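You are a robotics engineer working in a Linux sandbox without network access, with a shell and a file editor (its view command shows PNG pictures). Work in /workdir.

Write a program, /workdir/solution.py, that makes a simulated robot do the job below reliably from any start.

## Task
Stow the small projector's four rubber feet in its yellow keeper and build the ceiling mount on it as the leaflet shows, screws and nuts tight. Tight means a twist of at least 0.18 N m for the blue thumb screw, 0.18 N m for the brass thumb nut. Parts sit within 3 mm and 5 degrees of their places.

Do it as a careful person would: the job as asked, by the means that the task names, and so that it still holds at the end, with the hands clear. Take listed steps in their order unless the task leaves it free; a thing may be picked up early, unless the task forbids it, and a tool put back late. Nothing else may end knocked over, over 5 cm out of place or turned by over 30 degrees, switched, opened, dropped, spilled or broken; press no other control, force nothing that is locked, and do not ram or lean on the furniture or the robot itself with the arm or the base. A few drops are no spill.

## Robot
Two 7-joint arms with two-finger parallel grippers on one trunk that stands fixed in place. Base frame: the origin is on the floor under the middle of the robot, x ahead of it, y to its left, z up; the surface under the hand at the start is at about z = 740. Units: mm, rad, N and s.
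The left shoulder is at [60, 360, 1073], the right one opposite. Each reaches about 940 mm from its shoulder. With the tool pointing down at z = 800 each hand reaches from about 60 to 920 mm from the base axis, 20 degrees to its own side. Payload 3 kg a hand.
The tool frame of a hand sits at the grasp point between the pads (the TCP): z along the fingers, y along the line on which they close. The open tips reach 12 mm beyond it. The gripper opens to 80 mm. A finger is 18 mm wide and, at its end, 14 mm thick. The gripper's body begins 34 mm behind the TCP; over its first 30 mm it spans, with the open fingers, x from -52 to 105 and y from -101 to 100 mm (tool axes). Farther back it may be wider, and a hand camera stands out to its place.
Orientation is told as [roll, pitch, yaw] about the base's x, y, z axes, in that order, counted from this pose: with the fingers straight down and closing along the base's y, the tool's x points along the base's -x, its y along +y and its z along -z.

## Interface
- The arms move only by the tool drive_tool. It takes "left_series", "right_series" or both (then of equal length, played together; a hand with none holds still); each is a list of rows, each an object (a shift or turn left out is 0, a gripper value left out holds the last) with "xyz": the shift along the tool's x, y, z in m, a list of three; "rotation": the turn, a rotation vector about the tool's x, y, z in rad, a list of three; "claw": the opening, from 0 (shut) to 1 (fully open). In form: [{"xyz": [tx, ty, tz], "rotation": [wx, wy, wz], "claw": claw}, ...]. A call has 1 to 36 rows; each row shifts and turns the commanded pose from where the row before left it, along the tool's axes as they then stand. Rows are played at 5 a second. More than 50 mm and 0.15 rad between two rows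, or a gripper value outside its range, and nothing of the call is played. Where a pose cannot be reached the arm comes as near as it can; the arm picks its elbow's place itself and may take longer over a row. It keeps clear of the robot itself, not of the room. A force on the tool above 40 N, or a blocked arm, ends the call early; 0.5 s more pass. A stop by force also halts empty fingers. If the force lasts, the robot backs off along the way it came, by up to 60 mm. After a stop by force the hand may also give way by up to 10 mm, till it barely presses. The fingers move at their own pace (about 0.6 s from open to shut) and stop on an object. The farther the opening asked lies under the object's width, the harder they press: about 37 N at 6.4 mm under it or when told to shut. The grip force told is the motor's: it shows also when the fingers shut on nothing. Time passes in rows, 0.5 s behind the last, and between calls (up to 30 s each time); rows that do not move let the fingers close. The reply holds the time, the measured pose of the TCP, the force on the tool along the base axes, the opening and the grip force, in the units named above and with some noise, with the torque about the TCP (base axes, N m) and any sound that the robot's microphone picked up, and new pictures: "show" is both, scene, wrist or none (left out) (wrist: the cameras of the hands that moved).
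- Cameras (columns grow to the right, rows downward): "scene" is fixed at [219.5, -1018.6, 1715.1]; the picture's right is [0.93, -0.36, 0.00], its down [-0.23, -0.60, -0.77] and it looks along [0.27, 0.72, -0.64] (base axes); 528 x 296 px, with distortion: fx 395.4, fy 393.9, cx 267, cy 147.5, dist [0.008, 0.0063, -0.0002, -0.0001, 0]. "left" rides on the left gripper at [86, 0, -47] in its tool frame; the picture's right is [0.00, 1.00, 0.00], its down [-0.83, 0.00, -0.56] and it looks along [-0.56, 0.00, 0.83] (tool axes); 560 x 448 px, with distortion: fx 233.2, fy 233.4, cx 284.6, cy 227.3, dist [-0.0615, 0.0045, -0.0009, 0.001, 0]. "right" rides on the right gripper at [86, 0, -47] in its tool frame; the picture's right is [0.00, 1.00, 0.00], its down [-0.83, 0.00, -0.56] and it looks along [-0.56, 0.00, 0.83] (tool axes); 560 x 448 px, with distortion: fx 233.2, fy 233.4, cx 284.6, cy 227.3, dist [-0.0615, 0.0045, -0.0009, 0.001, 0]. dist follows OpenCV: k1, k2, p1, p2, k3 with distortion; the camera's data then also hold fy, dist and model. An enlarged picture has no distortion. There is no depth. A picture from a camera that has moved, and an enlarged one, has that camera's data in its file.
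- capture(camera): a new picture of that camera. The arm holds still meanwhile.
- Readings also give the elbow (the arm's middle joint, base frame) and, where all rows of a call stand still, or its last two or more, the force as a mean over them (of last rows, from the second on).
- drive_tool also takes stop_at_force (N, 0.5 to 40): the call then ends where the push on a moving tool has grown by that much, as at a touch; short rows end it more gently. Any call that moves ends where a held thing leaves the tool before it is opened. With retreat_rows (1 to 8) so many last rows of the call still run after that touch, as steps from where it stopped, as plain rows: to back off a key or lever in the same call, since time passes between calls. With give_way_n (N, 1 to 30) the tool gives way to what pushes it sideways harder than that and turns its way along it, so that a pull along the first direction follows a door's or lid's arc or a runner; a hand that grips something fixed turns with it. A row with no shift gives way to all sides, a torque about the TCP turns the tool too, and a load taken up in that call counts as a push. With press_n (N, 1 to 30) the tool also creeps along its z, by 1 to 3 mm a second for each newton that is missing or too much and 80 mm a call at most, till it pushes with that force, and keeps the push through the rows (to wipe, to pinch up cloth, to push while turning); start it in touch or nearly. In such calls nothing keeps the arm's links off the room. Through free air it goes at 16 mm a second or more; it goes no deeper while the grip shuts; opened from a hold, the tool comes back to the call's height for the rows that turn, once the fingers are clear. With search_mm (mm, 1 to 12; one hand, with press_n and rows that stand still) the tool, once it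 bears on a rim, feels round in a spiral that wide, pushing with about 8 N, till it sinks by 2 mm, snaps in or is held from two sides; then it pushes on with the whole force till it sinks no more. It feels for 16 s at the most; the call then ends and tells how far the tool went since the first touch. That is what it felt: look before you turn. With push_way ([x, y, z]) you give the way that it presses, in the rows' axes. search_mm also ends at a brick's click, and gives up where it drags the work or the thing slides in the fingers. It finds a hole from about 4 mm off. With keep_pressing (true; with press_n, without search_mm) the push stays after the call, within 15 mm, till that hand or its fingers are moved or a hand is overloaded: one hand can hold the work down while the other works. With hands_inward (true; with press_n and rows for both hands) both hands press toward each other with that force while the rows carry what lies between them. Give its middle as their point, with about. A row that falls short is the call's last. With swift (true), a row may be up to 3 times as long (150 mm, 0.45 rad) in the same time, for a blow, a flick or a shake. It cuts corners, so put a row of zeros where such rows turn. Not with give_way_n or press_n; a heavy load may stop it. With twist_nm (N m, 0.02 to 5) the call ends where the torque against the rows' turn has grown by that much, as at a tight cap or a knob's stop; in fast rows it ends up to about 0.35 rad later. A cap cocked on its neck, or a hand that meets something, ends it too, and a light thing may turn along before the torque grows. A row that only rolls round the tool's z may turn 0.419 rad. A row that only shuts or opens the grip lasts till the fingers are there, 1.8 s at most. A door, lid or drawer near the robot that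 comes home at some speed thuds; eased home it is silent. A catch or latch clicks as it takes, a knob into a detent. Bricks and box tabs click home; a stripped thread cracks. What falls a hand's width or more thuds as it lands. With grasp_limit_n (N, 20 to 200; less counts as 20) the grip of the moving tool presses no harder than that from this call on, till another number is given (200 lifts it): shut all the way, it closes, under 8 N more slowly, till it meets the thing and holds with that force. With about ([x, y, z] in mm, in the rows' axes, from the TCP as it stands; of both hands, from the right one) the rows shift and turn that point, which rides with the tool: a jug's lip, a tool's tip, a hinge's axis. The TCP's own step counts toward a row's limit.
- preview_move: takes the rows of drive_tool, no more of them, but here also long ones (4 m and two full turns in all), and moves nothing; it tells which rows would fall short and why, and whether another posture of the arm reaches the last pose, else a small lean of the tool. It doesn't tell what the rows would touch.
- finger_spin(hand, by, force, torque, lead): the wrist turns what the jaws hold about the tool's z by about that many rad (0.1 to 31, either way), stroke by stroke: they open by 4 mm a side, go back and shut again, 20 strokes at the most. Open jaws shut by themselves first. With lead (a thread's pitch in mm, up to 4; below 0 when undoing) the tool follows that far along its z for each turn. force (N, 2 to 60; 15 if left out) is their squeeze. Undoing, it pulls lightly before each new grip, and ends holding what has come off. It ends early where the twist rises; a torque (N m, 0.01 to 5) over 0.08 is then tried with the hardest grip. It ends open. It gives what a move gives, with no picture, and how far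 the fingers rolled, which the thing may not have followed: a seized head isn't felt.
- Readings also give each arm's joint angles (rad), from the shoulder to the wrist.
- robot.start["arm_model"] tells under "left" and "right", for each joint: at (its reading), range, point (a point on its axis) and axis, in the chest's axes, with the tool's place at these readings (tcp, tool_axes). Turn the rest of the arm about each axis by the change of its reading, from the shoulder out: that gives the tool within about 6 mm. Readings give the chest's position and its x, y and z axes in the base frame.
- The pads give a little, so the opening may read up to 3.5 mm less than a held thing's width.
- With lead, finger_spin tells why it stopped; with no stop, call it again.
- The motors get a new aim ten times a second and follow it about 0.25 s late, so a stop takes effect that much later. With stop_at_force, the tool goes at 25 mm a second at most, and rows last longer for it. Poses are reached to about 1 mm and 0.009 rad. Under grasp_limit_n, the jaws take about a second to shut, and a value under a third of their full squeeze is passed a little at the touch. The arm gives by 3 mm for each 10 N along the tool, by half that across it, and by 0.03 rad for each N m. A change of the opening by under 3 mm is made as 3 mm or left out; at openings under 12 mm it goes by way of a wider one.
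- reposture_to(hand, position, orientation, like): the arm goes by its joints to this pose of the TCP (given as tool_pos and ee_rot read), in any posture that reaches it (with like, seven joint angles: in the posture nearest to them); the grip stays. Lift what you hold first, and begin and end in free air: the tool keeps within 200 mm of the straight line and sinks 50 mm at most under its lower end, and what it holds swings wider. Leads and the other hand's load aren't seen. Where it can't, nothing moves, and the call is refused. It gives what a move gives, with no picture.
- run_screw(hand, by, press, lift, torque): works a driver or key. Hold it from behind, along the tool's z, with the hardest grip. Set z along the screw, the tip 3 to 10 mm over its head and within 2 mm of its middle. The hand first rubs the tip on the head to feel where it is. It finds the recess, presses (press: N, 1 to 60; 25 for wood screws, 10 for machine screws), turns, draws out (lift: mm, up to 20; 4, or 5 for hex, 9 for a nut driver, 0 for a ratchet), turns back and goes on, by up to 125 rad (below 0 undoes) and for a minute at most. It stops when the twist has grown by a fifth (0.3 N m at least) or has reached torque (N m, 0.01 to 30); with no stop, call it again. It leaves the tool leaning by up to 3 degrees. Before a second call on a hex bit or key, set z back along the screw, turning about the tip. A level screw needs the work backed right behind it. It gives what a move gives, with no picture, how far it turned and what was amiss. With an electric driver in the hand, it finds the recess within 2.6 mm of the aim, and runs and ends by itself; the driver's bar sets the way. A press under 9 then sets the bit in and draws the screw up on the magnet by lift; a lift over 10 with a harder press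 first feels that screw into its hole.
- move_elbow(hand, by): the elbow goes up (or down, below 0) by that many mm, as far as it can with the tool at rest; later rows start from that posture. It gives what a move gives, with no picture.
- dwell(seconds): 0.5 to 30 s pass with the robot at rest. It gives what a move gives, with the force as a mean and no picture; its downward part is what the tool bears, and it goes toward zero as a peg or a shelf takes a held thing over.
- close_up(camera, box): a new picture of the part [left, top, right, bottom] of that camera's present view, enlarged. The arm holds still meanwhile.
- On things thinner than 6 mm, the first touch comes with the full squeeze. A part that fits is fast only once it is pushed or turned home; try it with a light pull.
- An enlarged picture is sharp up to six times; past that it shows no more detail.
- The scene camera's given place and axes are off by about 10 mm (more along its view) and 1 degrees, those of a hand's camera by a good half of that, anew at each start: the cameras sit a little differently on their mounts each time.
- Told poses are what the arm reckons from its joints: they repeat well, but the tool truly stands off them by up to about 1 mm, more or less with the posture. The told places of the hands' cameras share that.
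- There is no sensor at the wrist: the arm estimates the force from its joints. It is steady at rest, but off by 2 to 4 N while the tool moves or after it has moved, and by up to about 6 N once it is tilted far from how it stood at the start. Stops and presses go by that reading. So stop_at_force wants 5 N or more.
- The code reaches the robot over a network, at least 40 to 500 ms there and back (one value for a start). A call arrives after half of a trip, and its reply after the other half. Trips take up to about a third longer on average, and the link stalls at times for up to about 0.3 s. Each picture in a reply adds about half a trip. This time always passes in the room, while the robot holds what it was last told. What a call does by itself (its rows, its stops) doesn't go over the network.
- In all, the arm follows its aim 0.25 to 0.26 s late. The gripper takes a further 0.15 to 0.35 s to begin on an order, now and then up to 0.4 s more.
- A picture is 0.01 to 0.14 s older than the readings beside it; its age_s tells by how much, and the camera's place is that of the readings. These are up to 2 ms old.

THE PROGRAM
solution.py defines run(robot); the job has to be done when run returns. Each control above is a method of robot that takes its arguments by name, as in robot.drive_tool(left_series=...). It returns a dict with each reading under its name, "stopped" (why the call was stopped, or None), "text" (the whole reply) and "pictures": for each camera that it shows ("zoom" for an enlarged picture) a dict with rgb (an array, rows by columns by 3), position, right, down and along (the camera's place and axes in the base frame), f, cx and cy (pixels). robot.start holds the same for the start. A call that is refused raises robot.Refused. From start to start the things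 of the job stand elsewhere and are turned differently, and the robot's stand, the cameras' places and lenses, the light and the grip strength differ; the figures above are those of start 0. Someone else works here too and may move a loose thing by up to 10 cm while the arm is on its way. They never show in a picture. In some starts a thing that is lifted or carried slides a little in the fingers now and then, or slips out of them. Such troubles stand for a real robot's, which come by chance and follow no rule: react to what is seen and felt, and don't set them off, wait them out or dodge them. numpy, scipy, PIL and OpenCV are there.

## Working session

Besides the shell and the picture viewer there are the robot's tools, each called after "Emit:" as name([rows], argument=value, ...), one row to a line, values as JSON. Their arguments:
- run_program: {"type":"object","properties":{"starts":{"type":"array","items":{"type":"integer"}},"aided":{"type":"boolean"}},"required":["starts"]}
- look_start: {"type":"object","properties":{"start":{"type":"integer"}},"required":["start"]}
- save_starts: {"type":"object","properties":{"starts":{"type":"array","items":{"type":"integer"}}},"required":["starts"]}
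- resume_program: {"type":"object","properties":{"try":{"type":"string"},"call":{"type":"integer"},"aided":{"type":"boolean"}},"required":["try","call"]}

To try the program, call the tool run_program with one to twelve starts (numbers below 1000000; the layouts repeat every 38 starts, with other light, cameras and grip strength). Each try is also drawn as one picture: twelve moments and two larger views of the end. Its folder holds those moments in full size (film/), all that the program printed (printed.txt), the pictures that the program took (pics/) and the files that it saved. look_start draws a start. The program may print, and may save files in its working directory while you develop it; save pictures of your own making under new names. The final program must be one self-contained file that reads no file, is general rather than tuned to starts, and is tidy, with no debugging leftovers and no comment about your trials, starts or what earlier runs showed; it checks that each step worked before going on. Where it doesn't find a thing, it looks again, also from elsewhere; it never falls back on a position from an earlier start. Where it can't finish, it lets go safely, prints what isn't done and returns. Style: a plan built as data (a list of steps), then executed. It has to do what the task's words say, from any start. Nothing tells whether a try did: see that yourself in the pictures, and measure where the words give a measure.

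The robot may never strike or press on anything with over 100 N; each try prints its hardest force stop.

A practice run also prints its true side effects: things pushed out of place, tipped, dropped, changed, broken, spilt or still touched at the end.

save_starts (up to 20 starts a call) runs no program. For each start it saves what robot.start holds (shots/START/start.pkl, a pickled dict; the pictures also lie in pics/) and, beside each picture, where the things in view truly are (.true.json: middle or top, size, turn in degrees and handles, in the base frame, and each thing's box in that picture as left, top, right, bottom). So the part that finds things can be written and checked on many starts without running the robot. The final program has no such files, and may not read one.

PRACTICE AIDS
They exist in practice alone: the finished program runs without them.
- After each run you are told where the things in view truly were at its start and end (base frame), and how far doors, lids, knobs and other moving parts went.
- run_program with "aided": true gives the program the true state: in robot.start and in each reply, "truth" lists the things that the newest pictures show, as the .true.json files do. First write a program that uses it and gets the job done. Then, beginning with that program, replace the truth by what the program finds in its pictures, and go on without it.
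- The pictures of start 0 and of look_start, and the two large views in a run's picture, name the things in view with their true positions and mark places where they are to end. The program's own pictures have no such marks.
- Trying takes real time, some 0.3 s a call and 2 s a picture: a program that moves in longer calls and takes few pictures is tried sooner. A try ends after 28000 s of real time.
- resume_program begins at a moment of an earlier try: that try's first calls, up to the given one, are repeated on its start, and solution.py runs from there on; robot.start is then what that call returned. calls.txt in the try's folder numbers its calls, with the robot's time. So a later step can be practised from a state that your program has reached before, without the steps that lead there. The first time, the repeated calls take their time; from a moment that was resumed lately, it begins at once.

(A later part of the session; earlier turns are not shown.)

```bash
cd /workdir; cat src/a_geometry.py src/b_models.py
```

```text
"""Stow a projector's rubber feet and build the ceiling mount on it.

Every part is described by a small solid model. The hand cameras are calibrated on the yellow keeper, the
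parts are found by colour and measured by fitting their models to edges, and a planner picks grasps that
are within reach and clear of everything on the table. Units: mm, rad, N.
"""
from collections import namedtuple

import cv2
import numpy as np
from scipy.optimize import least_squares
from scipy.spatial.transform import Rotation

cv2.setNumThreads(1)


# ---------------------------------------------------------------------------------------------- geometry

X, Y, Z = np.eye(3)
DOWN = np.diag([-1.0, 1.0, -1.0])
rad = np.radians


def unit(v):
    v = np.asarray(v, float)
    return v / np.maximum(np.linalg.norm(v, axis=-1, keepdims=True), 1e-12)


def dot(a, b):
    return (a * b).sum(-1)


def wrap(angle):
    return (angle + np.pi) % (2 * np.pi) - np.pi


def rotation(axis, angle):
    """Rotation matrices about one unit axis, for an angle or an array of angles."""
    k = np.array([[0, -axis[2], axis[1]], [axis[2], 0, -axis[0]], [-axis[1], axis[0], 0]], float)
    angle = np.asarray(angle, float)[..., None, None]
    return np.eye(3) + np.sin(angle) * k + (1 - np.cos(angle)) * (k @ k)


def frame(position=(0, 0, 0), axes=np.eye(3)):
    axes, position = np.asarray(axes, float), np.asarray(position, float)
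    pose = np.zeros(np.broadcast_shapes(axes.shape[:-2], position.shape[:-1]) + (4, 4))
    pose[..., :3, :3], pose[..., :3, 3], pose[..., 3, 3] = axes, position, 1
    return pose


def shift(x=0.0, y=0.0, z=0.0):
    return frame((x, y, z))


def turn(axis, angle):
    return frame(axes=rotation(axis, angle))


def inverse(pose):
    axes = np.swapaxes(pose[..., :3, :3], -1, -2)
    return frame(-(axes @ pose[..., :3, 3:])[..., 0], axes)


def apply(pose, points):
    return np.asarray(points, float) @ pose[:3, :3].T + pose[:3, 3]


def carried(poses, spheres):
    """Spheres (x, y, z, radius) given in a frame, for each of some poses of that frame."""
    points = spheres[..., :3] @ np.swapaxes(poses[:, :3, :3], 1, 2) + poses[:, None, :3, 3]
    return np.dstack([points, np.broadcast_to(spheres[..., 3], points.shape[:2])])


def from_twist(twist):
    return frame(twist[:3], Rotation.from_rotvec(twist[3:]).as_matrix())


def to_twist(pose):
    return np.r_[pose[:3, 3], Rotation.from_matrix(pose[:3, :3]).as_rotvec()]


def apart(a, b):
    """Distance and angle between two poses."""
    twist = to_twist(inverse(a) @ b)
    return np.linalg.norm(twist[:3]), np.linalg.norm(twist[3:])


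def between(a, b, share):
    return a @ from_twist(share * to_twist(inverse(a) @ b))


def angle_between(a, b):
    return np.arccos(np.clip(dot(unit(a), unit(b)), -1, 1))


def swing(a, b):
    """The shortest rotation that takes direction a to direction b."""
    axis = np.cross(unit(a), unit(b))
    if np.linalg.norm(axis) < 1e-9:
        axis = np.cross(a, [0.36, 0.48, 0.8])
    return rotation(unit(axis), angle_between(a, b))


def heading(pose):
    return np.arctan2(pose[1, 0], pose[0, 0])


def circle(x, y, radius):
    a = np.linspace(0, 2 * np.pi, 72, endpoint=False)
    return np.c_[x + radius * np.cos(a), y + radius * np.sin(a)]


def arc(x, y, radius, first, last):
    a = np.linspace(first, last, 16)
    return np.c_[x + radius * np.cos(a), y + radius * np.sin(a)]


def rectangle(half_x, half_y, corner=0.0):
    signs = [(1, 1), (-1, 1), (-1, -1), (1, -1)]
    if not corner:
        return np.array(signs) * [half_x, half_y]
    return np.vstack([arc(sx * (half_x - corner), sy * (half_y - corner), corner, k * np.pi / 2, (k + 1) * np.pi / 2)
                      for k, (sx, sy) in enumerate(signs)])


def slot(a, b, radius):
    way = np.arctan2(b[1] - a[1], b[0] - a[0])
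    return np.vstack([arc(*b, radius, way - np.pi / 2, way + np.pi / 2),
                      arc(*a, radius, way + np.pi / 2, way + 1.5 * np.pi)])


class Solids:
    """A set of upright prisms with rounded corners (boxes and cylinders), each in a frame of its own."""

    SIDES = np.arange(16) * np.pi / 8
    NORMALS = np.vstack([np.c_[np.cos(SIDES), np.sin(SIDES), np.zeros(16)], Z, -Z])

    def __init__(self, poses=(), sizes=()):
        self.poses = np.reshape(poses, (-1, 4, 4)).astype(float)
        self.sizes = np.reshape(sizes, (-1, 4)).astype(float)  # three half sizes and the corner radius

    def __len__(self):
        return len(self.sizes)

    def __add__(self, other):
        return Solids(np.vstack([self.poses, other.poses]), np.vstack([self.sizes, other.sizes]))

    def moved(self, pose):
        return Solids(pose @ self.poses, self.sizes)

    def local(self, points):
        return (points[None] - self.poses[:, None, :3, 3]) @ self.poses[:, :3, :3]

    def distances(self, points):
        """Signed distance from each solid (rows) to each point (columns)."""
        over = np.abs(self.local(np.asarray(points, float))) - self.sizes[:, None, :3]
        corner = self.sizes[:, None, 3]
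        x, y, z = over[..., 0] + corner, over[..., 1] + corner, over[..., 2]
        side = np.hypot(np.maximum(x, 0), np.maximum(y, 0)) + np.minimum(np.maximum(x, y), 0) - corner
        return np.hypot(np.maximum(side, 0), np.maximum(z, 0)) + np.minimum(np.maximum(side, z), 0)

    def distance(self, points):
        return self.distances(points).min(0, initial=1e3)

    def near(self, point, radius):
        keep = self.distances([point])[:, 0] < radius
        return Solids(self.poses[keep], self.sizes[keep])

    def bounds(self):
        """The lowest and the highest corner of a box in base axes round each solid."""
        axes, corner = self.poses[:, :3, :3], self.sizes[:, 3:]
        core = self.sizes[:, :3] - corner * [1, 1, 0]
        half = (np.abs(axes) @ core[..., None])[..., 0] + corner * np.hypot(axes[..., 0], axes[..., 1])
        return self.poses[:, :3, 3] - half, self.poses[:, :3, 3] + half

    def room(self, spheres, most):
        """The narrowest gap, up to most, between the solids and each group of spheres (groups x spheres x 4)."""
        flat = spheres.reshape(-1, 4)
        gaps = np.full(len(flat), float(most))
        low, high = (np.ascontiguousarray((flat[:, :3] + side * (flat[:, 3:] + most)).T) for side in (-1, 1))
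        starts, ends = self.bounds()
        for k in np.flatnonzero(((starts < high.max(1, initial=-1e9)) & (ends > low.min(1, initial=1e9))).all(1)):
            near = np.flatnonzero(low[2] < ends[k, 2])
            for axis in (0, 1):
                near = near[(low[axis, near] < ends[k, axis]) & (high[axis, near] > starts[k, axis])]
            gap = Solids(self.poses[k], self.sizes[k]).distances(flat[near, :3])[0] - flat[near, 3]
            gaps[near] = np.minimum(gaps[near], gap)
        return gaps.reshape(spheres.shape[:2]).min(1, initial=most)

    def hits(self, eye, points, shrink=0.25):
        """For each ray from the eye to a point, the share of its length at which it first meets a solid."""
        if not len(self) or not len(points):
            return np.full(len(points), np.inf)
        corner = self.sizes[:, 3:]
        core = np.c_[self.sizes[:, :2] - corner, self.sizes[:, 2]]
        reach = core @ np.abs(self.NORMALS).T + 0.98 * corner * (self.NORMALS[:, 2] == 0) - shrink
        origin = self.local(np.array([eye]))
        room = (reach[:, None] - origin @ self.NORMALS.T).astype(np.float32)
        rate = ((self.local(points) - origin) @ self.NORMALS.T).astype(np.float32)
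        rate[np.abs(rate) < 1e-6] = 1e-6
        share = room / rate
        enter = np.where(rate < 0, share, 0).max(-1)
        leave = np.where(rate > 0, share, np.inf).min(-1)
        return np.where((enter < leave) & (enter > 0), enter, np.inf).min(0)

    def hulls(self):
        """The corner points of each solid."""
        a = self.SIDES + np.pi / 16
        way = np.c_[np.cos(a), np.sin(a)]
        corner = self.sizes[:, None, 3:]
        ring = np.sign(way) * (self.sizes[:, None, :2] - corner) + corner * way
        height = np.broadcast_to(self.sizes[:, None, 2:3], ring.shape[:2] + (1,))
        points = np.hstack([np.dstack([ring, height]), np.dstack([ring, -height])])
        return points @ np.swapaxes(self.poses[:, :3, :3], 1, 2) + self.poses[:, None, :3, 3]


def block(low, high, corner=0.0, at=np.eye(4)):
    low, high = np.array(low, float), np.array(high, float)
    return Solids(at @ frame((low + high) / 2), np.r_[(high - low) / 2, corner])


def cylinder(radius, z0, z1, at=np.eye(4)):
    return block((-radius, -radius, z0), (radius, radius, z1), radius, at)


class Shape:
    """A rigid model: solids that hide and collide, and the edges that show in a picture."""

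    def __init__(self, spacing=1.5):
        self.spacing = spacing
        self.solids = Solids()
        self.edges = np.zeros((0, 13))  # point, tangent, the two face normals, 1 if rounded
        self.cones = []

    def add(self, *solids):
        self.solids = sum(solids, self.solids)
        return self

    def edge(self, at, points, tangents, one, other, rounded=False):
        vectors = [np.broadcast_to(v, points.shape) @ at[:3, :3].T for v in (tangents, one, other)]
        self.edges = np.vstack([self.edges, np.c_[np.hstack([apply(at, points)] + vectors), [rounded] * len(points)]])

    def lathe(self, profile, at=np.eye(4), solid=True):
        """A turned body. The profile lists (radius, height) with the material on its left; a third figure is the
        radius of a rounded edge, which shows only as an outline."""
        fillets = [corner[2] if len(corner) > 2 else 0 for corner in profile]
        profile = np.array([corner[:2] for corner in profile], float)
        ways = unit(np.diff(profile, axis=0))
        for corner, fillet, before, after in zip(profile[1:-1], fillets[1:], ways, ways[1:]):
            if before[0] * after[1] - before[1] * after[0] > 0.4:
                r, z = corner + 0.27 * fillet * (after - before)
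                a = np.linspace(0, 2 * np.pi, max(20, int(2 * np.pi * r / self.spacing)), endpoint=False)
                out = np.c_[np.cos(a), np.sin(a), 0 * a]
                self.edge(at, r * out + z * Z, np.cross(Z, out), before[1] * out - before[0] * Z,
                          after[1] * out - after[0] * Z, fillet > 0)
        for (r0, z0), (r1, z1), low, high in zip(profile, profile[1:], fillets, fillets[1:]):
            if z1 - z0 > 1.2:
                self.cones.append((at, r0, z0 + low, r1, z1 - high))
            if solid and z1 > z0:
                self.add(cylinder(min(r0, r1), z0 + 0.3 * low, z1 - 0.3 * high, at))
        return self

    def wall(self, outline, z0, z1, at=np.eye(4), hole=False, foot=True):
        """The edges of an outline (anticlockwise) drawn out from z0 to z1; a hole shows only its near rim."""
        outline = np.asarray(outline, float)
        outline = outline[np.linalg.norm(outline - np.roll(outline, 1, 0), axis=1) > 1e-6]
        steps = np.roll(outline, -1, 0) - outline
        lengths = np.linalg.norm(steps, axis=1)
        ends = np.cumsum(lengths)
        count = max(16, int(ends[-1] / self.spacing))
        along = (np.arange(count) + 0.5) * ends[-1] / count
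        k = np.searchsorted(ends, along)
        ways = np.c_[unit(steps), 0 * lengths]
        points = np.c_[outline[k], 0 * k] + ways[k] * (along - ends[k] + lengths[k])[:, None]
        out = np.cross(ways, Z)
        self.edge(at, points + z1 * Z, ways[k], Z, Z if hole else out[k])
        if foot:
            self.edge(at, points + z0 * Z, ways[k], -Z, -Z if hole else out[k])
        if not hole and z1 - z0 > 4:
            heights = np.arange(z0 + 1, z1 - 0.5, self.spacing)
            for i in np.flatnonzero(np.cross(np.roll(ways, 1, 0), ways)[:, 2] > 0.6):
                self.edge(at, np.r_[outline[i], 0] + heights[:, None] * Z, Z, out[i - 1], out[i])
        return self

    def box(self, low, high, corner=0.0, at=np.eye(4), foot=True):
        low, high = np.array(low, float), np.array(high, float)
        outline = rectangle(*(high - low)[:2] / 2, corner) + (high + low)[:2] / 2
        return self.wall(outline, low[2], high[2], at, foot=foot).add(block(low, high, corner, at))

    def include(self, other, at=np.eye(4)):
        e = other.edges
        turned = [e[:, k:k + 3] @ at[:3, :3].T for k in (3, 6, 9)]
        self.edges = np.vstack([self.edges, np.hstack([apply(at, e[:, :3])] + turned + [e[:, 12:]])])
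        self.cones += [(at @ cone[0],) + cone[1:] for cone in other.cones]
        return self.add(other.solids.moved(at))

    def facing(self, eye):
        """Points and tangents of the edges and outlines that face an eye given in the model's frame."""
        e = self.edges
        sight = unit(eye - e[:, :3])
        one, other = dot(sight, e[:, 6:9]), dot(sight, e[:, 9:12])
        seen = (np.maximum(one, other) > 0.03) & ((e[:, 12] == 0) | (np.minimum(one, other) < 0))
        found = [e[seen, :6]]
        for at, r0, z0, r1, z1 in self.cones:
            x, y, z = apply(inverse(at), eye)
            touch = (r0 + (z - z0) * (r1 - r0) / (z1 - z0)) / max(np.hypot(x, y), 1e-6)
            if abs(touch) < 0.9:
                count = max(1, int((z1 - z0) / self.spacing * 1.5))
                share = (np.arange(count)[:, None] + 0.5) / count
                for a in np.arctan2(y, x) + np.array([-1, 1]) * np.arccos(touch):
                    low, high = apply(at, [[r * np.cos(a), r * np.sin(a), h] for r, h in ((r0, z0), (r1, z1))])
                    found.append(np.c_[low + share * (high - low), np.tile(unit(high - low), (count, 1))])
        found = np.vstack(found)
        return found[:, :3], found[:, 3:]
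# ------------------------------------------------------------------------------------------------ models

SOCKETS = [(100, 72), (100, -72), (-100, -72), (-100, 72)]
RINGS = [(x, -82.4) for x in (-54, -18, 18, 54)]
DECK, PLATEAU, RING_FLOOR, SOCKET_FLOOR = 80.0, 88.0, 82.0, 89.0
ARM_TOP, DISC_TOP, STUD_X = 108.0, 111.0, 56.0
CHEEK, PIN_HEIGHT = 18.6, 27.0


def keeper_shape():
    shape = Shape(1.5).box((-69.2, -95.7, RING_FLOOR - 0.5), (69.2, -69.1, RING_FLOOR), foot=False)
    for x, y in RINGS:
        shape.lathe([(12, 0), (12, 6), (9.45, 6), (9.45, 5)], shift(x, y, RING_FLOOR), solid=False)
        shape.add(cylinder(12, 0, 6, shift(x, y, RING_FLOOR)))
    return shape


def projector_shape():
    shape = keeper_shape().add(block((-130, -105, 0), (130, 105, DECK - 3), 14),
                               block((-126, -101, DECK - 3), (126, 101, DECK), 14),
                               block((-77.5, -56, DECK), (77.5, 56, PLATEAU), 10),
                               cylinder(35, 105, 127, shift(72, 0, 42) @ turn(X, np.pi / 2)))
    for x, y in SOCKETS:
        shape.lathe([(12.75, DECK), (12.75, 93.8, 0.6), (9.8, 93.8), (9.8, 93)], shift(x, y), solid=False)
        shape.add(cylinder(12.75, DECK, SOCKET_FLOOR, shift(x, y)))
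        for k in range(8):
            shape.add(block((9.3, -4.5, SOCKET_FLOOR), (12.3, 4.5, 94), 0, shift(x, y) @ turn(Z, k * np.pi / 4)))
        for radius in (4.8, 2.65):
            shape.wall(circle(x, y, radius), SOCKET_FLOOR, 89.3, hole=True, foot=False)
    return shape


def foot_shape():
    return Shape(1.0).lathe([(0, 0), (8.2, 0, 1.0), (8.2, 16.2, 1.5), (0, 16.2)])


def spacer_shape():
    return Shape(1.0).lathe([(2.95, 1), (2.95, 0), (8.35, 0, 1.3), (8.35, 16), (5.6, 16), (4.7, 18.5),
                             (2.95, 18.5), (2.95, 17.5)])


def screw_shape():
    return Shape(1.0).lathe([(0, -22), (1.9, -22), (2.4, -21.1), (2.4, 0), (8.5, 0), (8.5, 2), (5, 2), (5, 7),
                             (12.9, 7, 0.9), (12.9, 19, 0.9), (0, 19)])


def nut_shape():
    return Shape(1.0).lathe([(3.2, 1), (3.2, 0), (7.5, 0), (7.5, 5), (13.2, 5, 0.9), (13.2, 16, 0.9),
                             (3.2, 16), (3.2, 15)])


def pin_shape():
    return Shape(1.0).lathe([(0, -46), (1.7, -46), (3.55, -42), (3.55, 0), (9, 0), (9, 3), (7.45, 7), (7.45, 22),
                             (9, 26), (9, 29), (8, 30), (0, 30)])


def arm_shape():
    hole, width = np.array([44.0, 72.0]), 11.5
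    a, quarter = np.arctan2(hole[1], hole[0]), np.pi / 2
    shape = Shape(1.5).wall(np.vstack([arc(hole[0], -hole[1], width, -a - quarter, quarter - a), [[width / np.sin(a), 0]],
                                       arc(*hole, width, a - quarter, a + quarter),
                                       arc(0, 0, width, a + quarter, 3 * quarter - a)]), -3, 0)
    for side in (-1, 1):
        end = hole * [1, side]
        shape.wall(circle(*end, 6), -3, 0, hole=True).wall(slot(0.24 * end, 0.75 * end, 2.6), -3, 0, hole=True)
        shape.add(block((-width, -width, -3), (np.hypot(*hole) + width, width, 0), width, turn(Z, side * a)))
    return shape.lathe([(2.95, 0), (2.95, 14.7), (2.35, 15.5), (0, 15.5)]).add(block((-5, -7, -20), (5, 7, -3)))


def disc_shape():
    shape = Shape(2.0).lathe([(0, -3), (75, -3), (75, 0), (0, 0)])
    for half in (np.eye(4), turn(Z, np.pi)):
        cheek = half @ turn(X, np.pi / 2)
        shape.wall(circle(STUD_X, 0, 4.3), -3, 0, half, hole=True)
        shape.wall(np.vstack([[[-18.5, 0], [18.5, 0]], arc(0, 27, 18.5, 0, np.pi)]), 15.7, CHEEK, cheek)
        shape.wall(circle(0, PIN_HEIGHT, 4.5), 15.7, CHEEK, cheek, hole=True)
        shape.add(block((-18.5, 0, 15.7), (18.5, 27, CHEEK), 0, cheek), cylinder(18.5, 15.7, CHEEK, cheek @ shift(y=27)))
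        shape.box((15.7, -15.7, 0), (18.5, 15.7, 12), at=half)
    return shape


def post_shape():
    shape = Shape(2.0).box((-45, -25, 77), (45, 25, 88), 7).box((-14.8, -14.8, 0), (14.8, 14.8, 77))
    for x in (-32, 32):
        shape.wall(slot((x, -9), (x, 9), 3.5), 77, 88, hole=True)
    return shape.wall(circle(0, 0, 4.6), -14.8, 14.8, shift(z=PIN_HEIGHT) @ turn(X, np.pi / 2), hole=True)


def screw_tray_shape():
    shape = Shape(3.0).box((-75, -95, 0), (75, 95, 8))
    for y in (-67.5, -22.5, 22.5, 67.5):
        shape.lathe([(7, 8), (7, 34), (3.5, 34), (3.5, 33)], shift(49, y)).add(cylinder(2.5, 8, 13, shift(1, y)))
    return shape.add(cylinder(2.5, 8, 13, shift(-49, 22.5)), cylinder(2.5, 8, 13, shift(-49, 67.5)),
                     block((-34, -63, 8), (-11, -42, 26)))


def arm_tray_shape():
    shape = Shape(3.0).box((-94, -73, 0), (94, 73, 6))
    for x, y in rectangle(71, 57.5):
        shape.lathe([(10, 6), (10, 24), (0, 24)], shift(x, y)).add(cylinder(5, 24, 27, shift(x, y)))
    return shape


def stand_shape():
    return Shape(2.0).box((-35, -35, 0), (35, 35, 6)).box((-18.5, -18.5, 6), (18.5, 18.5, 18), foot=False)


def leaflet_shape():
    board = turn(Y, rad(27))
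    return Shape(6.0).wall(rectangle(150, 212) + [150, 0], -1, 0, board @ turn(Y, -np.pi / 2), foot=False).add(
        block((0, -212, 0), (6, 212, 300), 0, board))


def balls(low, high, radius):
    """Spheres (x, y, z, radius) that line a box from inside."""
    steps = [np.linspace(a + radius, b - radius, int(np.ceil((b - a - 2 * radius) / (1.5 * radius))) + 1)
             for a, b in zip(low, high)]
    index = np.indices([len(s) for s in steps]).reshape(3, -1).T
    index = index[((index == 0) | (index == index.max(0))).any(1)]
    return np.c_[np.array([s[k] for s, k in zip(steps, index.T)]).T, np.full(len(index), radius)]


FINGER_BOXES = [((-8.8, 0, -6), (8.8, 14, 12.2), 3.5), ((-10, 3, -22), (10, 21, -6), 6), ((-11, 5, -36), (11, 27, -20), 7)]
FINGER = np.vstack([balls(*box) for box in FINGER_BOXES])
PALM = np.vstack([balls((-26, -102, -58), (26, 102, -34), 12), balls((-32, -102, -102), (32, 102, -50), 22),
                  balls((-54, -18, -82), (-26, 18, -44), 12), balls((68, -24, -70), (107, 24, -29), 12),
                  [[38, 0, -76, 18], [58, 0, -66, 18], [0, 0, -120, 48], [0, 0, -160, 50], [0, 0, -215, 55]]])


def finger_balls(gap):
    return np.vstack([(FINGER + [0, gap / 2, 0, 0]) * [1, side, 1, 1] for side in (1, -1)])


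def hand_solids(gap):
    """What hides the view of the hand's own camera."""
    return sum((block(low, high, 0, turn(Z, half) @ shift(y=gap / 2)) for low, high, _ in FINGER_BOXES
                for half in (0, np.pi)), block((-26, -102, -100), (26, 102, -34)))


PAD_MIDDLE = 3.4
JAW_PLAY = 9.0  # how much wider than a thing the jaws open
SPINS = turn(Z, np.arange(24) * np.pi / 12)
HALVES, FIXED = SPINS[::12], SPINS[:1]
Grip = namedtuple('Grip', 'tool width cost')


def grips(centre, width, angles, backs=(0,), cost=0.0, about=FIXED):
    """Grips that close along y on a centre: they lean about y by the angles and may be drawn back a little."""
    return [Grip(frame(centre) @ spun @ turn(Y, rad(angle)) @ frame(axes=DOWN) @ shift(z=-PAD_MIDDLE - back),
                 width, cost + (back / 8) ** 2) for spun in about for angle in angles for back in backs]


class Kind:
    """What all things of one sort share: shape, symmetries, grips and the ways to lie on a level surface."""

    def __init__(self, name, shape, colour, turns=FIXED, holds=(), leans=((Y, 0),)):
        self.name, self.shape, self.colour, self.turns = name, shape, colour, turns
        self.grips = [grip for grip in holds if shape.solids.room(
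            carried(grip.tool[None], np.vstack([PALM, finger_balls(grip.width + JAW_PLAY)])), 2)[0] > 1]
        self.round = len(turns) > 2
        corners = shape.solids.hulls().reshape(-1, 3)
        self.middle = (corners.min(0) + corners.max(0)) / 2
        self.radius = np.linalg.norm(corners - self.middle, axis=1).max()
        self.balls = shape.edges[::1 + len(shape.edges) // 80, :4] * [1, 1, 1, 0]
        self.rests = [self.resting(turn(axis, rad(angle))) for axis, angle in leans]

    def resting(self, lean):
        """The leaning pose that has the middle over the origin and the lowest point at height zero."""
        x, y, _ = apply(lean, self.middle)
        return shift(-x, -y, -self.shape.solids.moved(lean).bounds()[0][:, 2].min()) @ lean


AROUND = range(-135, 136, 15)
STANDS_OR_LIES = ((Y, 0), (Y, 90))
QUARTER = turn(Z, [np.pi / 2])
FOOT = Kind('rubber foot', foot_shape(), 'grey', SPINS, grips((0, 0, 11.5), 16.4, AROUND, (1.5, 4, 7)), STANDS_OR_LIES)
SPACER = Kind('spacer', spacer_shape(), 'white', SPINS, grips((0, 0, 11), 16.7, AROUND, (2, 4.5, 7.5)), STANDS_OR_LIES)
SCREW = Kind('thumb screw', screw_shape(), 'blue', SPINS, grips((0, 0, 13), 25.8, AROUND, (0, 3, 6)), ((Y, 90),))
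NUT = Kind('thumb nut', nut_shape(), 'brass', SPINS, grips((0, 0, 10.5), 26.4, AROUND, (1, 3.5, 6)), STANDS_OR_LIES)
PIN = Kind('locking pin', pin_shape(), 'red', SPINS, grips((0, 0, 15), 16.0, AROUND, (0, 3, 6)), ((Y, 82.6),))
ARM = Kind('mount arm', arm_shape(), 'white', FIXED,
           grips((0, 0, 9), 5.9, [0], [1.5], about=SPINS) + grips((0, 0, 12.5), 5.9, [-20, 20], cost=0.3, about=SPINS[::2])
           + grips((0, 0, 13.8), 5.9, [-40, 40], cost=0.8, about=SPINS[::2]), ((Y, 18.6),))
DISC = Kind('mount disc', disc_shape(), 'white', HALVES,
            grips((0, 0, 30), 37.2, range(-60, 61, 10))
            + grips((0, 17.1, 24), 37.0, range(-60, 61, 15), cost=1.5, about=QUARTER)
            + grips((0, -17.1, 24), 37.0, range(-60, 61, 15), cost=1.5, about=QUARTER))
POST = Kind('drop post', post_shape(), 'white', HALVES,
            grips((0, 0, 81), 50.0, range(-30, 31, 10)) + grips((24, 0, 82.5), 50.0, range(30, 136, 15), cost=0.3)
            + grips((-24, 0, 82.5), 50.0, range(-135, -29, 15), cost=0.3)
            + grips((0, 0, 60), 29.6, [-120, -105, -90, -75, -60, 60, 75, 90, 105, 120], [6], 0.2, QUARTER),
            ((Y, 0), (X, 82.4), (Y, 68.6)))
PROJECTOR = Kind('projector', projector_shape(), 'yellow')
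SCREW_TRAY = Kind('screw tray', screw_tray_shape(), 'grey')
ARM_TRAY = Kind('arm tray', arm_tray_shape(), 'grey', HALVES)
STAND = Kind('post stand', stand_shape(), 'grey', HALVES)
LEAFLET = Kind('leaflet', leaflet_shape(), 'white')
```

```bash
cd /workdir; cat src/c_vision.py src/d_arm.py src/e_hand.py
```

```text
# ------------------------------------------------------------------------------------------------ vision

Fit = namedtuple('Fit', 'pose support count information')


class View:
    """An undistorted picture with its camera's pose, and the solids of the hand that took it."""

    def __init__(self, picture, pose, hand=Solids()):
        self.rgb = np.ascontiguousarray(picture['rgb'])
        self.focal, self.centre = picture['f'], np.array([picture['cx'], picture['cy']])
        self.size = np.array(self.rgb.shape[1::-1])
        self.pose, self.hand = pose, hand
        self.cache = {}

    @property
    def eye(self):
        return self.pose[:3, 3]

    def project(self, points):
        local = (np.asarray(points, float) - self.eye) @ self.pose[:3, :3]
        return self.centre + self.focal * local[..., :2] / np.maximum(local[..., 2:], 1.0)

    def ray(self, pixel):
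        return unit(self.pose[:3, :3] @ np.r_[(pixel - self.centre) / self.focal, 1])

    def on_level(self, pixel, height):
        ray = self.ray(pixel)
        return self.eye + ray * (height - self.eye[2]) / min(ray[2], -0.05)

    def scale(self, point):
        """Pixels to the mm at a point."""
        return self.focal / max((point - self.eye) @ self.pose[:3, 2], 20.0)

    def inside(self, pixels, border=3):
        return ((pixels >= border) & (pixels <= self.size - 1 - border)).all(-1)

    def contrast(self, pixels, normals, blur):
        """Relative colour step across the given normals (one for each row of pixels)."""
        if blur not in self.cache:
            image = self.rgb.astype(np.float32)
            light = cv2.GaussianBlur(image.mean(-1), (0, 0), 4 + 2 * blur) + 14
            smooth = cv2.GaussianBlur(image, (0, 0), blur)
            gx, gy = (cv2.Sobel(smooth, -1, *d, scale=np.hypot(blur, 0.9) * 2.5 / 8) for d in ((1, 0), (0, 1)))
            self.cache[blur] = np.dstack([(gx * gx - gy * gy).mean(-1), 2 * (gx * gy).mean(-1)]) / light[..., None] ** 2
        tensor = cv2.remap(self.cache[blur], pixels.astype(np.float32), None, cv2.INTER_LINEAR)
        nx, ny = normals[:, :1], normals[:, 1:]
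        return np.sqrt(np.maximum(tensor[..., 0] * (nx * nx - ny * ny) + tensor[..., 1] * 2 * nx * ny, 0))

    def edges(self, shape, pose, blockers, most=450):
        """The model's edge points and tangents (model frame) that this picture can show."""
        points, tangents = shape.facing(apply(inverse(pose), self.eye))
        world = apply(pose, points)
        keep = np.flatnonzero(self.inside(self.project(world), 5))
        if len(keep) > most:
            keep = keep[np.linspace(0, len(keep) - 1, most).astype(int)]
        if len(keep):
            middle = world[keep].mean(0)
            span = np.linalg.norm(world[keep] - middle, axis=1).max()
            others = blockers + self.hand
            line = middle + np.linspace(0, 1, 24)[:, None] * (self.eye - middle)
            close = others.distances(line).min(1) < span + 12
            others = Solids(others.poses[close], others.sizes[close])
            keep = keep[(shape.solids.moved(pose) + others).hits(self.eye, world[keep]) > 0.999]
        return points[keep], tangents[keep]

    def normals(self, points, tangents):
        pixels = self.project(points)
        way = unit(self.project(points + 0.05 * tangents) - pixels)
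        return pixels, np.c_[-way[:, 1], way[:, 0]]

    def match(self, pixels, normals, reach):
        """The likeliest edge within reach (pixels) along each normal: its offset and a weight."""
        offsets = np.arange(-int(reach) - 2, int(reach) + 3)
        line = pixels[:, None] + offsets[:, None] * normals[:, None]
        aside = 2.0 * normals[:, None, ::-1] * [-1, 1]
        profile = sum(self.contrast(line + k * aside, normals, 1.0) for k in (-1, 0, 1)) / 3
        left, mid, right = profile[:, :-2], profile[:, 1:-1], profile[:, 2:]
        firm = np.clip(mid - 0.02, 0, None) / (mid + 0.09) * ((mid >= left) & (mid > right))
        k = (firm * np.exp(-0.5 * (offsets[1:-1] / (0.8 * reach)) ** 2)).argmax(1)
        left, mid, right, firm = (a[np.arange(len(k)), k] for a in (left, mid, right, firm))
        return offsets[1:-1][k] + np.clip(0.5 * (right - left) / (2 * mid - left - right + 1e-9), -0.5, 0.5), firm

    def best_shift(self, pixels, normals, reach):
        """The shift of a whole set of edge points, up to reach (pixels), that covers the most edges."""
        best, step = np.zeros(2), max(reach / 12, 1.0)
        pixels, normals = pixels[::1 + len(pixels) // 200], normals[::1 + len(pixels) // 200]
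        steps = np.arange(-np.ceil(reach / step), np.ceil(reach / step) + 1) * step
        shifts = np.stack(np.meshgrid(steps, steps), -1).reshape(-1, 2)
        step_up = self.contrast(pixels[:, None] + shifts, normals, 1.0 if step < 1.6 else 2.5)
        score = (step_up / (step_up + 0.12)).mean(0) * (1 - 0.08 * dot(shifts, shifts) / reach ** 2)
        return best + shifts[score.argmax()]


def pixel_rates(view, points, centre):
    """How the pixels of points move with a shift of the body and a turn of it about centre (n x 2 x 6)."""
    axes = view.pose[:3, :3]
    local = (points - view.eye) @ axes
    by_shift = (axes.T[:2] - (local[:, :2] / local[:, 2:])[:, :, None] * axes[:, 2]) * view.focal / local[:, 2:, None]
    return np.dstack([by_shift, np.cross((points - centre)[:, None], by_shift)])


def fit(shape, pose, views, spread, blockers=Solids(), search=0.0, reach=1.5, play=0.25, axes=np.eye(3)):
    """Fit a model's pose to the edges in some views.

    spread: how far (mm and rad, along and about the axes) the truth may be from the given pose; search: the radius in mm
    of a first search for the whole outline; reach: the radius of the search for each edge; play: how far
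    the views may disagree in mm.
    """
    first = pose
    pivot = apply(inverse(pose), np.mean([apply(pose, shape.solids.poses[:, :3, 3].mean(0))], axis=0))
    basis = np.kron(np.eye(2), axes)
    prior = basis @ np.diag(1 / np.asarray(spread, float) ** 2) @ basis.T

    def moved(pose, twist):
        centre = apply(pose, pivot)
        return frame(centre) @ from_twist(twist) @ frame(-centre) @ pose

    if search:
        matrix, pull = prior[:3, :3] * 0.25, np.zeros(3)
        for view in views:
            points, tangents = view.edges(shape, pose, blockers)
            if len(points) > 12:
                world = apply(pose, points)
                scale = view.scale(world.mean(0))
                found = view.best_shift(*view.normals(world, tangents @ pose[:3, :3].T), search * scale)
                rate = pixel_rates(view, world.mean(0)[None], world.mean(0))[0, :, :3]
                weight = 1 / (1 + 0.3 * scale) ** 2
                matrix, pull = matrix + weight * rate.T @ rate, pull + weight * rate.T @ found
        pose = frame(np.linalg.solve(matrix, pull)) @ pose

    drift = np.zeros((len(views), 3))
    size = 6 + drift.size
    for stage, share in enumerate((1.0, 0.7, 0.45, 0.25, 0.1, 0.0)):
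        if stage in (0, 2, 4):
            seen = [view.edges(shape, frame(d) @ pose, blockers) for view, d in zip(views, drift)]
        centre = apply(pose, pivot)
        rates, offsets, weights, widths = [], [], [], []
        for k, (view, (points, tangents)) in enumerate(zip(views, seen)):
            if len(points) > 5:
                world = apply(pose, points) + drift[k]
                pixels, normals = view.normals(world, tangents @ pose[:3, :3].T)
                width = max(reach * share * view.scale(centre), 2.0 + 1.5 * share)
                offset, weight = view.match(pixels, normals, width)
                rate = np.zeros((len(world), size))
                rate[:, :6] = np.einsum('ni,nij->nj', normals, pixel_rates(view, world, centre))
                rate[:, 6 + 3 * k:9 + 3 * k] = rate[:, :3]
                rates.append(rate), offsets.append(offset), weights.append(weight)
                widths.append(np.full(len(world), width))
        if not rates:
            return Fit(first, 0.0, 0, prior)
        rates, offsets, weights, widths = (np.concatenate(a) for a in (rates, offsets, weights, widths))
        held = np.eye(size) / play ** 2
        held[:6, :6] = prior
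        gone = np.r_[centre - apply(first, pivot), to_twist(pose @ inverse(first))[3:], drift.ravel()]
        step = np.zeros(size)
        for soft in (0.6, 0.45, 0.35, 0.3):
            trust = weights / (1 + ((offsets - rates @ step) / (soft * widths)) ** 2) ** 2 / (1 + (widths / 3) ** 2)
            matrix = rates.T @ (rates * trust[:, None]) + held
            step = np.linalg.solve(matrix, rates.T @ (trust * offsets) - held @ gone)
        pose, drift = moved(pose, step[:6]), drift + step[6:].reshape(-1, 3)
    support = np.mean(np.minimum(weights / 0.5, 1) * np.exp(-0.5 * ((offsets - rates @ step) / 1.1) ** 2))
    return Fit(pose, support, len(offsets), np.linalg.inv(np.linalg.inv(matrix)[:6, :6]))
# -------------------------------------------------------------------------------------------- kinematics

def spin(axis, angle, v):
    c, s = np.cos(angle)[..., None], np.sin(angle)[..., None]
    return v * c + np.cross(axis, v) * s + axis * (v @ axis)[..., None] * (1 - c)


def angle_about(axis, a, b):
    return np.arctan2(np.cross(a, b) @ axis, dot(a, b) - (a @ axis) * (b @ axis))


def two_turns(first, second, p, q):
    """Both pairs of angles about two square axes that take p to q (second, then first); NaN where none does."""
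    a, b = q @ first, p @ second
    rest = dot(p, p) - a * a - b * b
    rest = np.sqrt(np.where(rest >= 0, rest, np.nan)) * np.reshape([1, -1], (2,) + (1,) * rest.ndim)
    middle = a[..., None] * first + b[..., None] * second + rest[..., None] * np.cross(first, second)
    return angle_about(first, middle, q), angle_about(second, p, middle)


class Arm:
    """A seven-joint arm whose first three axes meet in the shoulder and whose fifth and sixth in the wrist."""

    def __init__(self, model, chest):
        self.zero = np.array(model['at'])
        self.low, self.high = np.array(model['range']).T
        self.points, self.axes = apply(chest, model['point']), unit(model['axis']) @ chest[:3, :3].T
        self.tool_at_zero = chest @ frame(model['tcp'], np.array(model['tool_axes']).T)
        self.shoulder, self.elbow, self.wrist = self.points[[1, 3, 5]]
        self.easy = np.array([0, 0.3, 0, 1.8, 0, 1.1, (self.low[6] + self.high[6]) / 2])

    def links(self, joints):
        """How each link has moved from the model's posture."""
        poses = [np.eye(4)]
        for k, (point, axis) in enumerate(zip(self.points, self.axes)):
            axes = rotation(axis, joints[..., k] - self.zero[k])
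            poses.append(poses[-1] @ frame(point - axes @ point, axes))
        return poses[1:]

    def tool(self, joints):
        return self.links(joints)[6] @ self.tool_at_zero

    def balls(self, joints):
        """Spheres round the forearm and the wrist (postures x spheres x 4)."""
        links = self.links(joints)
        groups = [(3, [self.elbow + share * (self.wrist - self.elbow) for share in (0, 0.25, 0.5, 0.75)], 85),
                  (4, [self.wrist + side * self.axes[5] for side in (-80, -40, 0, 40, 80)], 60)]
        found = [(np.array(points) @ np.swapaxes(links[k][:, :3, :3], 1, 2) + links[k][:, None, :3, 3], radius)
                 for k, points, radius in groups]
        return np.hstack([np.dstack([points, np.full(points.shape[:2], radius)]) for points, radius in found])

    def strain(self, joints):
        """A cost that grows towards the joints' limits and the stretched elbow; infinite beyond them."""
        room = np.minimum(joints - self.low, self.high - joints)
        room[..., 3] = np.minimum(room[..., 3], joints[..., 3] - 0.58)
        cost = (12 * np.maximum(0.45 - room, 0) ** 2 + [.1, .05, .15, .03, .12, .03, .05] * (joints - self.easy) ** 2).sum(-1)
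        return np.where((room > 0.06).all(-1), cost, np.inf)

    def postures(self, poses, near=None, pull=0.0):
        """The easiest posture for each tool pose (pull weighs the way from the near one) and its cost."""
        e, s, w = self.axes, self.shoulder, self.wrist
        moves = poses @ inverse(self.tool_at_zero)
        last = np.linspace(self.low[6] + 0.1, self.high[6] - 0.1, 56) - self.zero[6]
        shoulder = ((s - moves[:, :3, 3])[:, None] @ moves[:, :3, :3])
        shoulder = spin(e[6], last, shoulder - self.points[6]) + self.points[6] - w
        upper, fore = s - self.elbow, w - self.elbow
        bend = (upper @ upper + fore @ fore - dot(shoulder, shoulder)) / (2 * np.linalg.norm(upper) * np.linalg.norm(fore))
        fourth = wrap(angle_about(e[3], fore, -upper) + np.pi - np.arccos(np.where(np.abs(bend) < 1, bend, np.nan)))
        fifth, sixth = two_turns(e[4], e[5], shoulder, spin(e[3], -fourth, upper) - fore)
        outer = self.in_range(np.stack(np.broadcast_arrays(fourth, fifth, sixth, last), -1), 3)
        valid = ((outer > self.low[3:]) & (outer < self.high[3:])).all(-1)
        which, outer = np.nonzero(valid)[1], outer[valid]
        seen = []
        for v in e[2], e[1]:
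            for k in range(3, 7):
                v = spin(e[k], self.zero[k] - outer[:, k - 3], v)
            seen.append((moves[which, :3, :3] @ v[..., None])[..., 0])
        first, second = two_turns(e[0], e[1], np.broadcast_to(e[2], seen[0].shape), seen[0])
        third = angle_about(e[2], e[1], spin(e[1], -second, spin(e[0], -first, seen[1])))
        inner = self.in_range(np.stack([first, second, third], -1), 0).reshape(-1, 3)
        joints, which = np.c_[inner, np.vstack([outer, outer])], np.r_[which, which]
        cost = self.strain(joints) + (pull * ((joints - near) ** 2).sum(-1) if pull else 0)
        order = np.argsort(-np.nan_to_num(cost, nan=np.inf, posinf=np.inf))
        best, costs = np.tile(self.easy, (len(poses), 1)), np.full(len(poses), np.inf)
        order = order[np.isfinite(cost[order])]
        best[which[order]], costs[which[order]] = joints[order], cost[order]
        return best, costs

    def in_range(self, changes, first):
        span = slice(first, first + changes.shape[-1])
        middle = (self.low[span] + self.high[span]) / 2
        return middle + wrap(self.zero[span] + changes - middle)


# ------------------------------------------------------------------------------------------------- hands

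class Setback(Exception):
    """A step did not go as planned and has to be thought over."""


def camera_pose(picture):
    left, _, right = np.linalg.svd(np.array([picture['right'], picture['down'], picture['along']]).T)
    return frame(picture['position'], left @ right)


class Hand:
    """One arm with its gripper and camera."""

    def __init__(self, robot, side, readings):
        self.robot, self.side, self.readings = robot, side, readings
        self.arm = Arm(readings['arm_model'][side], frame(readings['chest position'], np.array(readings['chest axes']).T))
        picture = readings['pictures'][side]
        self.mount = inverse(self.pose) @ camera_pose(picture)
        self.wide = View(picture, np.eye(4))
        self.bulge = picture['dist'][0]
        self.aim = self.pose  # where the next rows are taken to start
        self.load = self.grip = self.hold = None  # the thing in the jaws, how it was taken and its pose in the tool
        outward = 1 if side == 'left' else -1
        self.home = self.arm.postures(frame([[380, 470 * outward, 1100]], DOWN))[0][0]

    def reading(self, name):
        return np.array(self.readings[f'{self.side}_{name}'], float)

    @property
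    def pose(self):
        return frame(self.reading('tool_pos'), Rotation.from_euler('xyz', self.reading('ee_rot')).as_matrix() @ DOWN)

    @property
    def joints(self):
        return self.reading('joint angles')

    @property
    def gap(self):
        return float(self.reading('finger_gap'))

    def call(self, control, **arguments):
        try:
            reply = getattr(self.robot, control)(**arguments)
        except self.robot.Refused as refusal:
            raise Setback(f'{control} was refused: {refusal}') from None
        self.readings.update(reply)
        if control in ('reposture_to', 'finger_spin') or reply.get('stopped') or 'press_n' in arguments:
            self.aim = self.pose
        if self.load:
            self.load.pose = self.pose @ self.hold
        return reply

    def play(self, rows, **options):
        """Play rows; tells why they were stopped, if they were."""
        for k in range(0, len(rows), 36):
            stopped = self.call('drive_tool', **{f'{self.side}_series': rows[k:k + 36]}, **options)['stopped']
            if stopped:
                return stopped

    def move(self, *poses, step=40.0, rest=0, **options):
        """Go through the poses in straight lines, step mm to the row, then stand still for some rows."""
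        rows, here = [], between(self.aim, self.pose, 0.6)
        for pose in poses:
            first = here
            distance, angle = apart(first, pose)
            count = max(1, int(np.ceil(max(distance / step, angle / 0.13))))
            for k in range(1, count + 1):
                there = between(first, pose, k / count)
                twist, here = to_twist(inverse(here) @ there), there
                rows.append({'xyz': (twist[:3] / 1000).tolist(), 'rotation': twist[3:].tolist()})
        self.aim = here
        stopped = self.play(rows + [{'xyz': [0, 0, 0]}] * rest, **options)
        if apart(self.aim, self.pose)[0] > 6:
            self.aim = self.pose
            return stopped or 'it fell short'
        return stopped

    def reposture(self, joints):
        pose = self.arm.tool(joints)
        angles = Rotation.from_matrix(pose[:3, :3] @ DOWN).as_euler('xyz')
        return self.call('reposture_to', hand=self.side, position=pose[:3, 3].tolist(), orientation=angles.tolist(),
                         like=joints.tolist())['stopped']

    def jaws(self, gap, **options):
        self.play([{'claw': float(np.clip(gap / 80, 0, 1))}], **options)

    def zoom(self, box):
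        picture = self.call('close_up', camera=self.side, box=[int(round(v)) for v in box])['pictures']['zoom']
        return View(picture, self.pose @ self.mount, hand_solids(self.gap).moved(self.pose))

    def look(self, point, radius):
        """An enlarged view of a ball in the room, or None where the camera does not face it."""
        local, lens = apply(inverse(self.pose @ self.mount), point), self.wide
        slope = local[:2] / max(local[2], 1.0)
        middle = lens.centre + lens.focal * slope * (1 + self.bulge * min(slope @ slope, 3))
        if not lens.inside(middle, 0):
            return None
        half = lens.size / 2 * np.clip(2 * radius * lens.focal / local[2] / lens.size[1], 1 / 6, 1)
        middle = np.clip(middle, half, lens.size - half)
        return self.zoom(np.r_[middle - half, middle + half])
```

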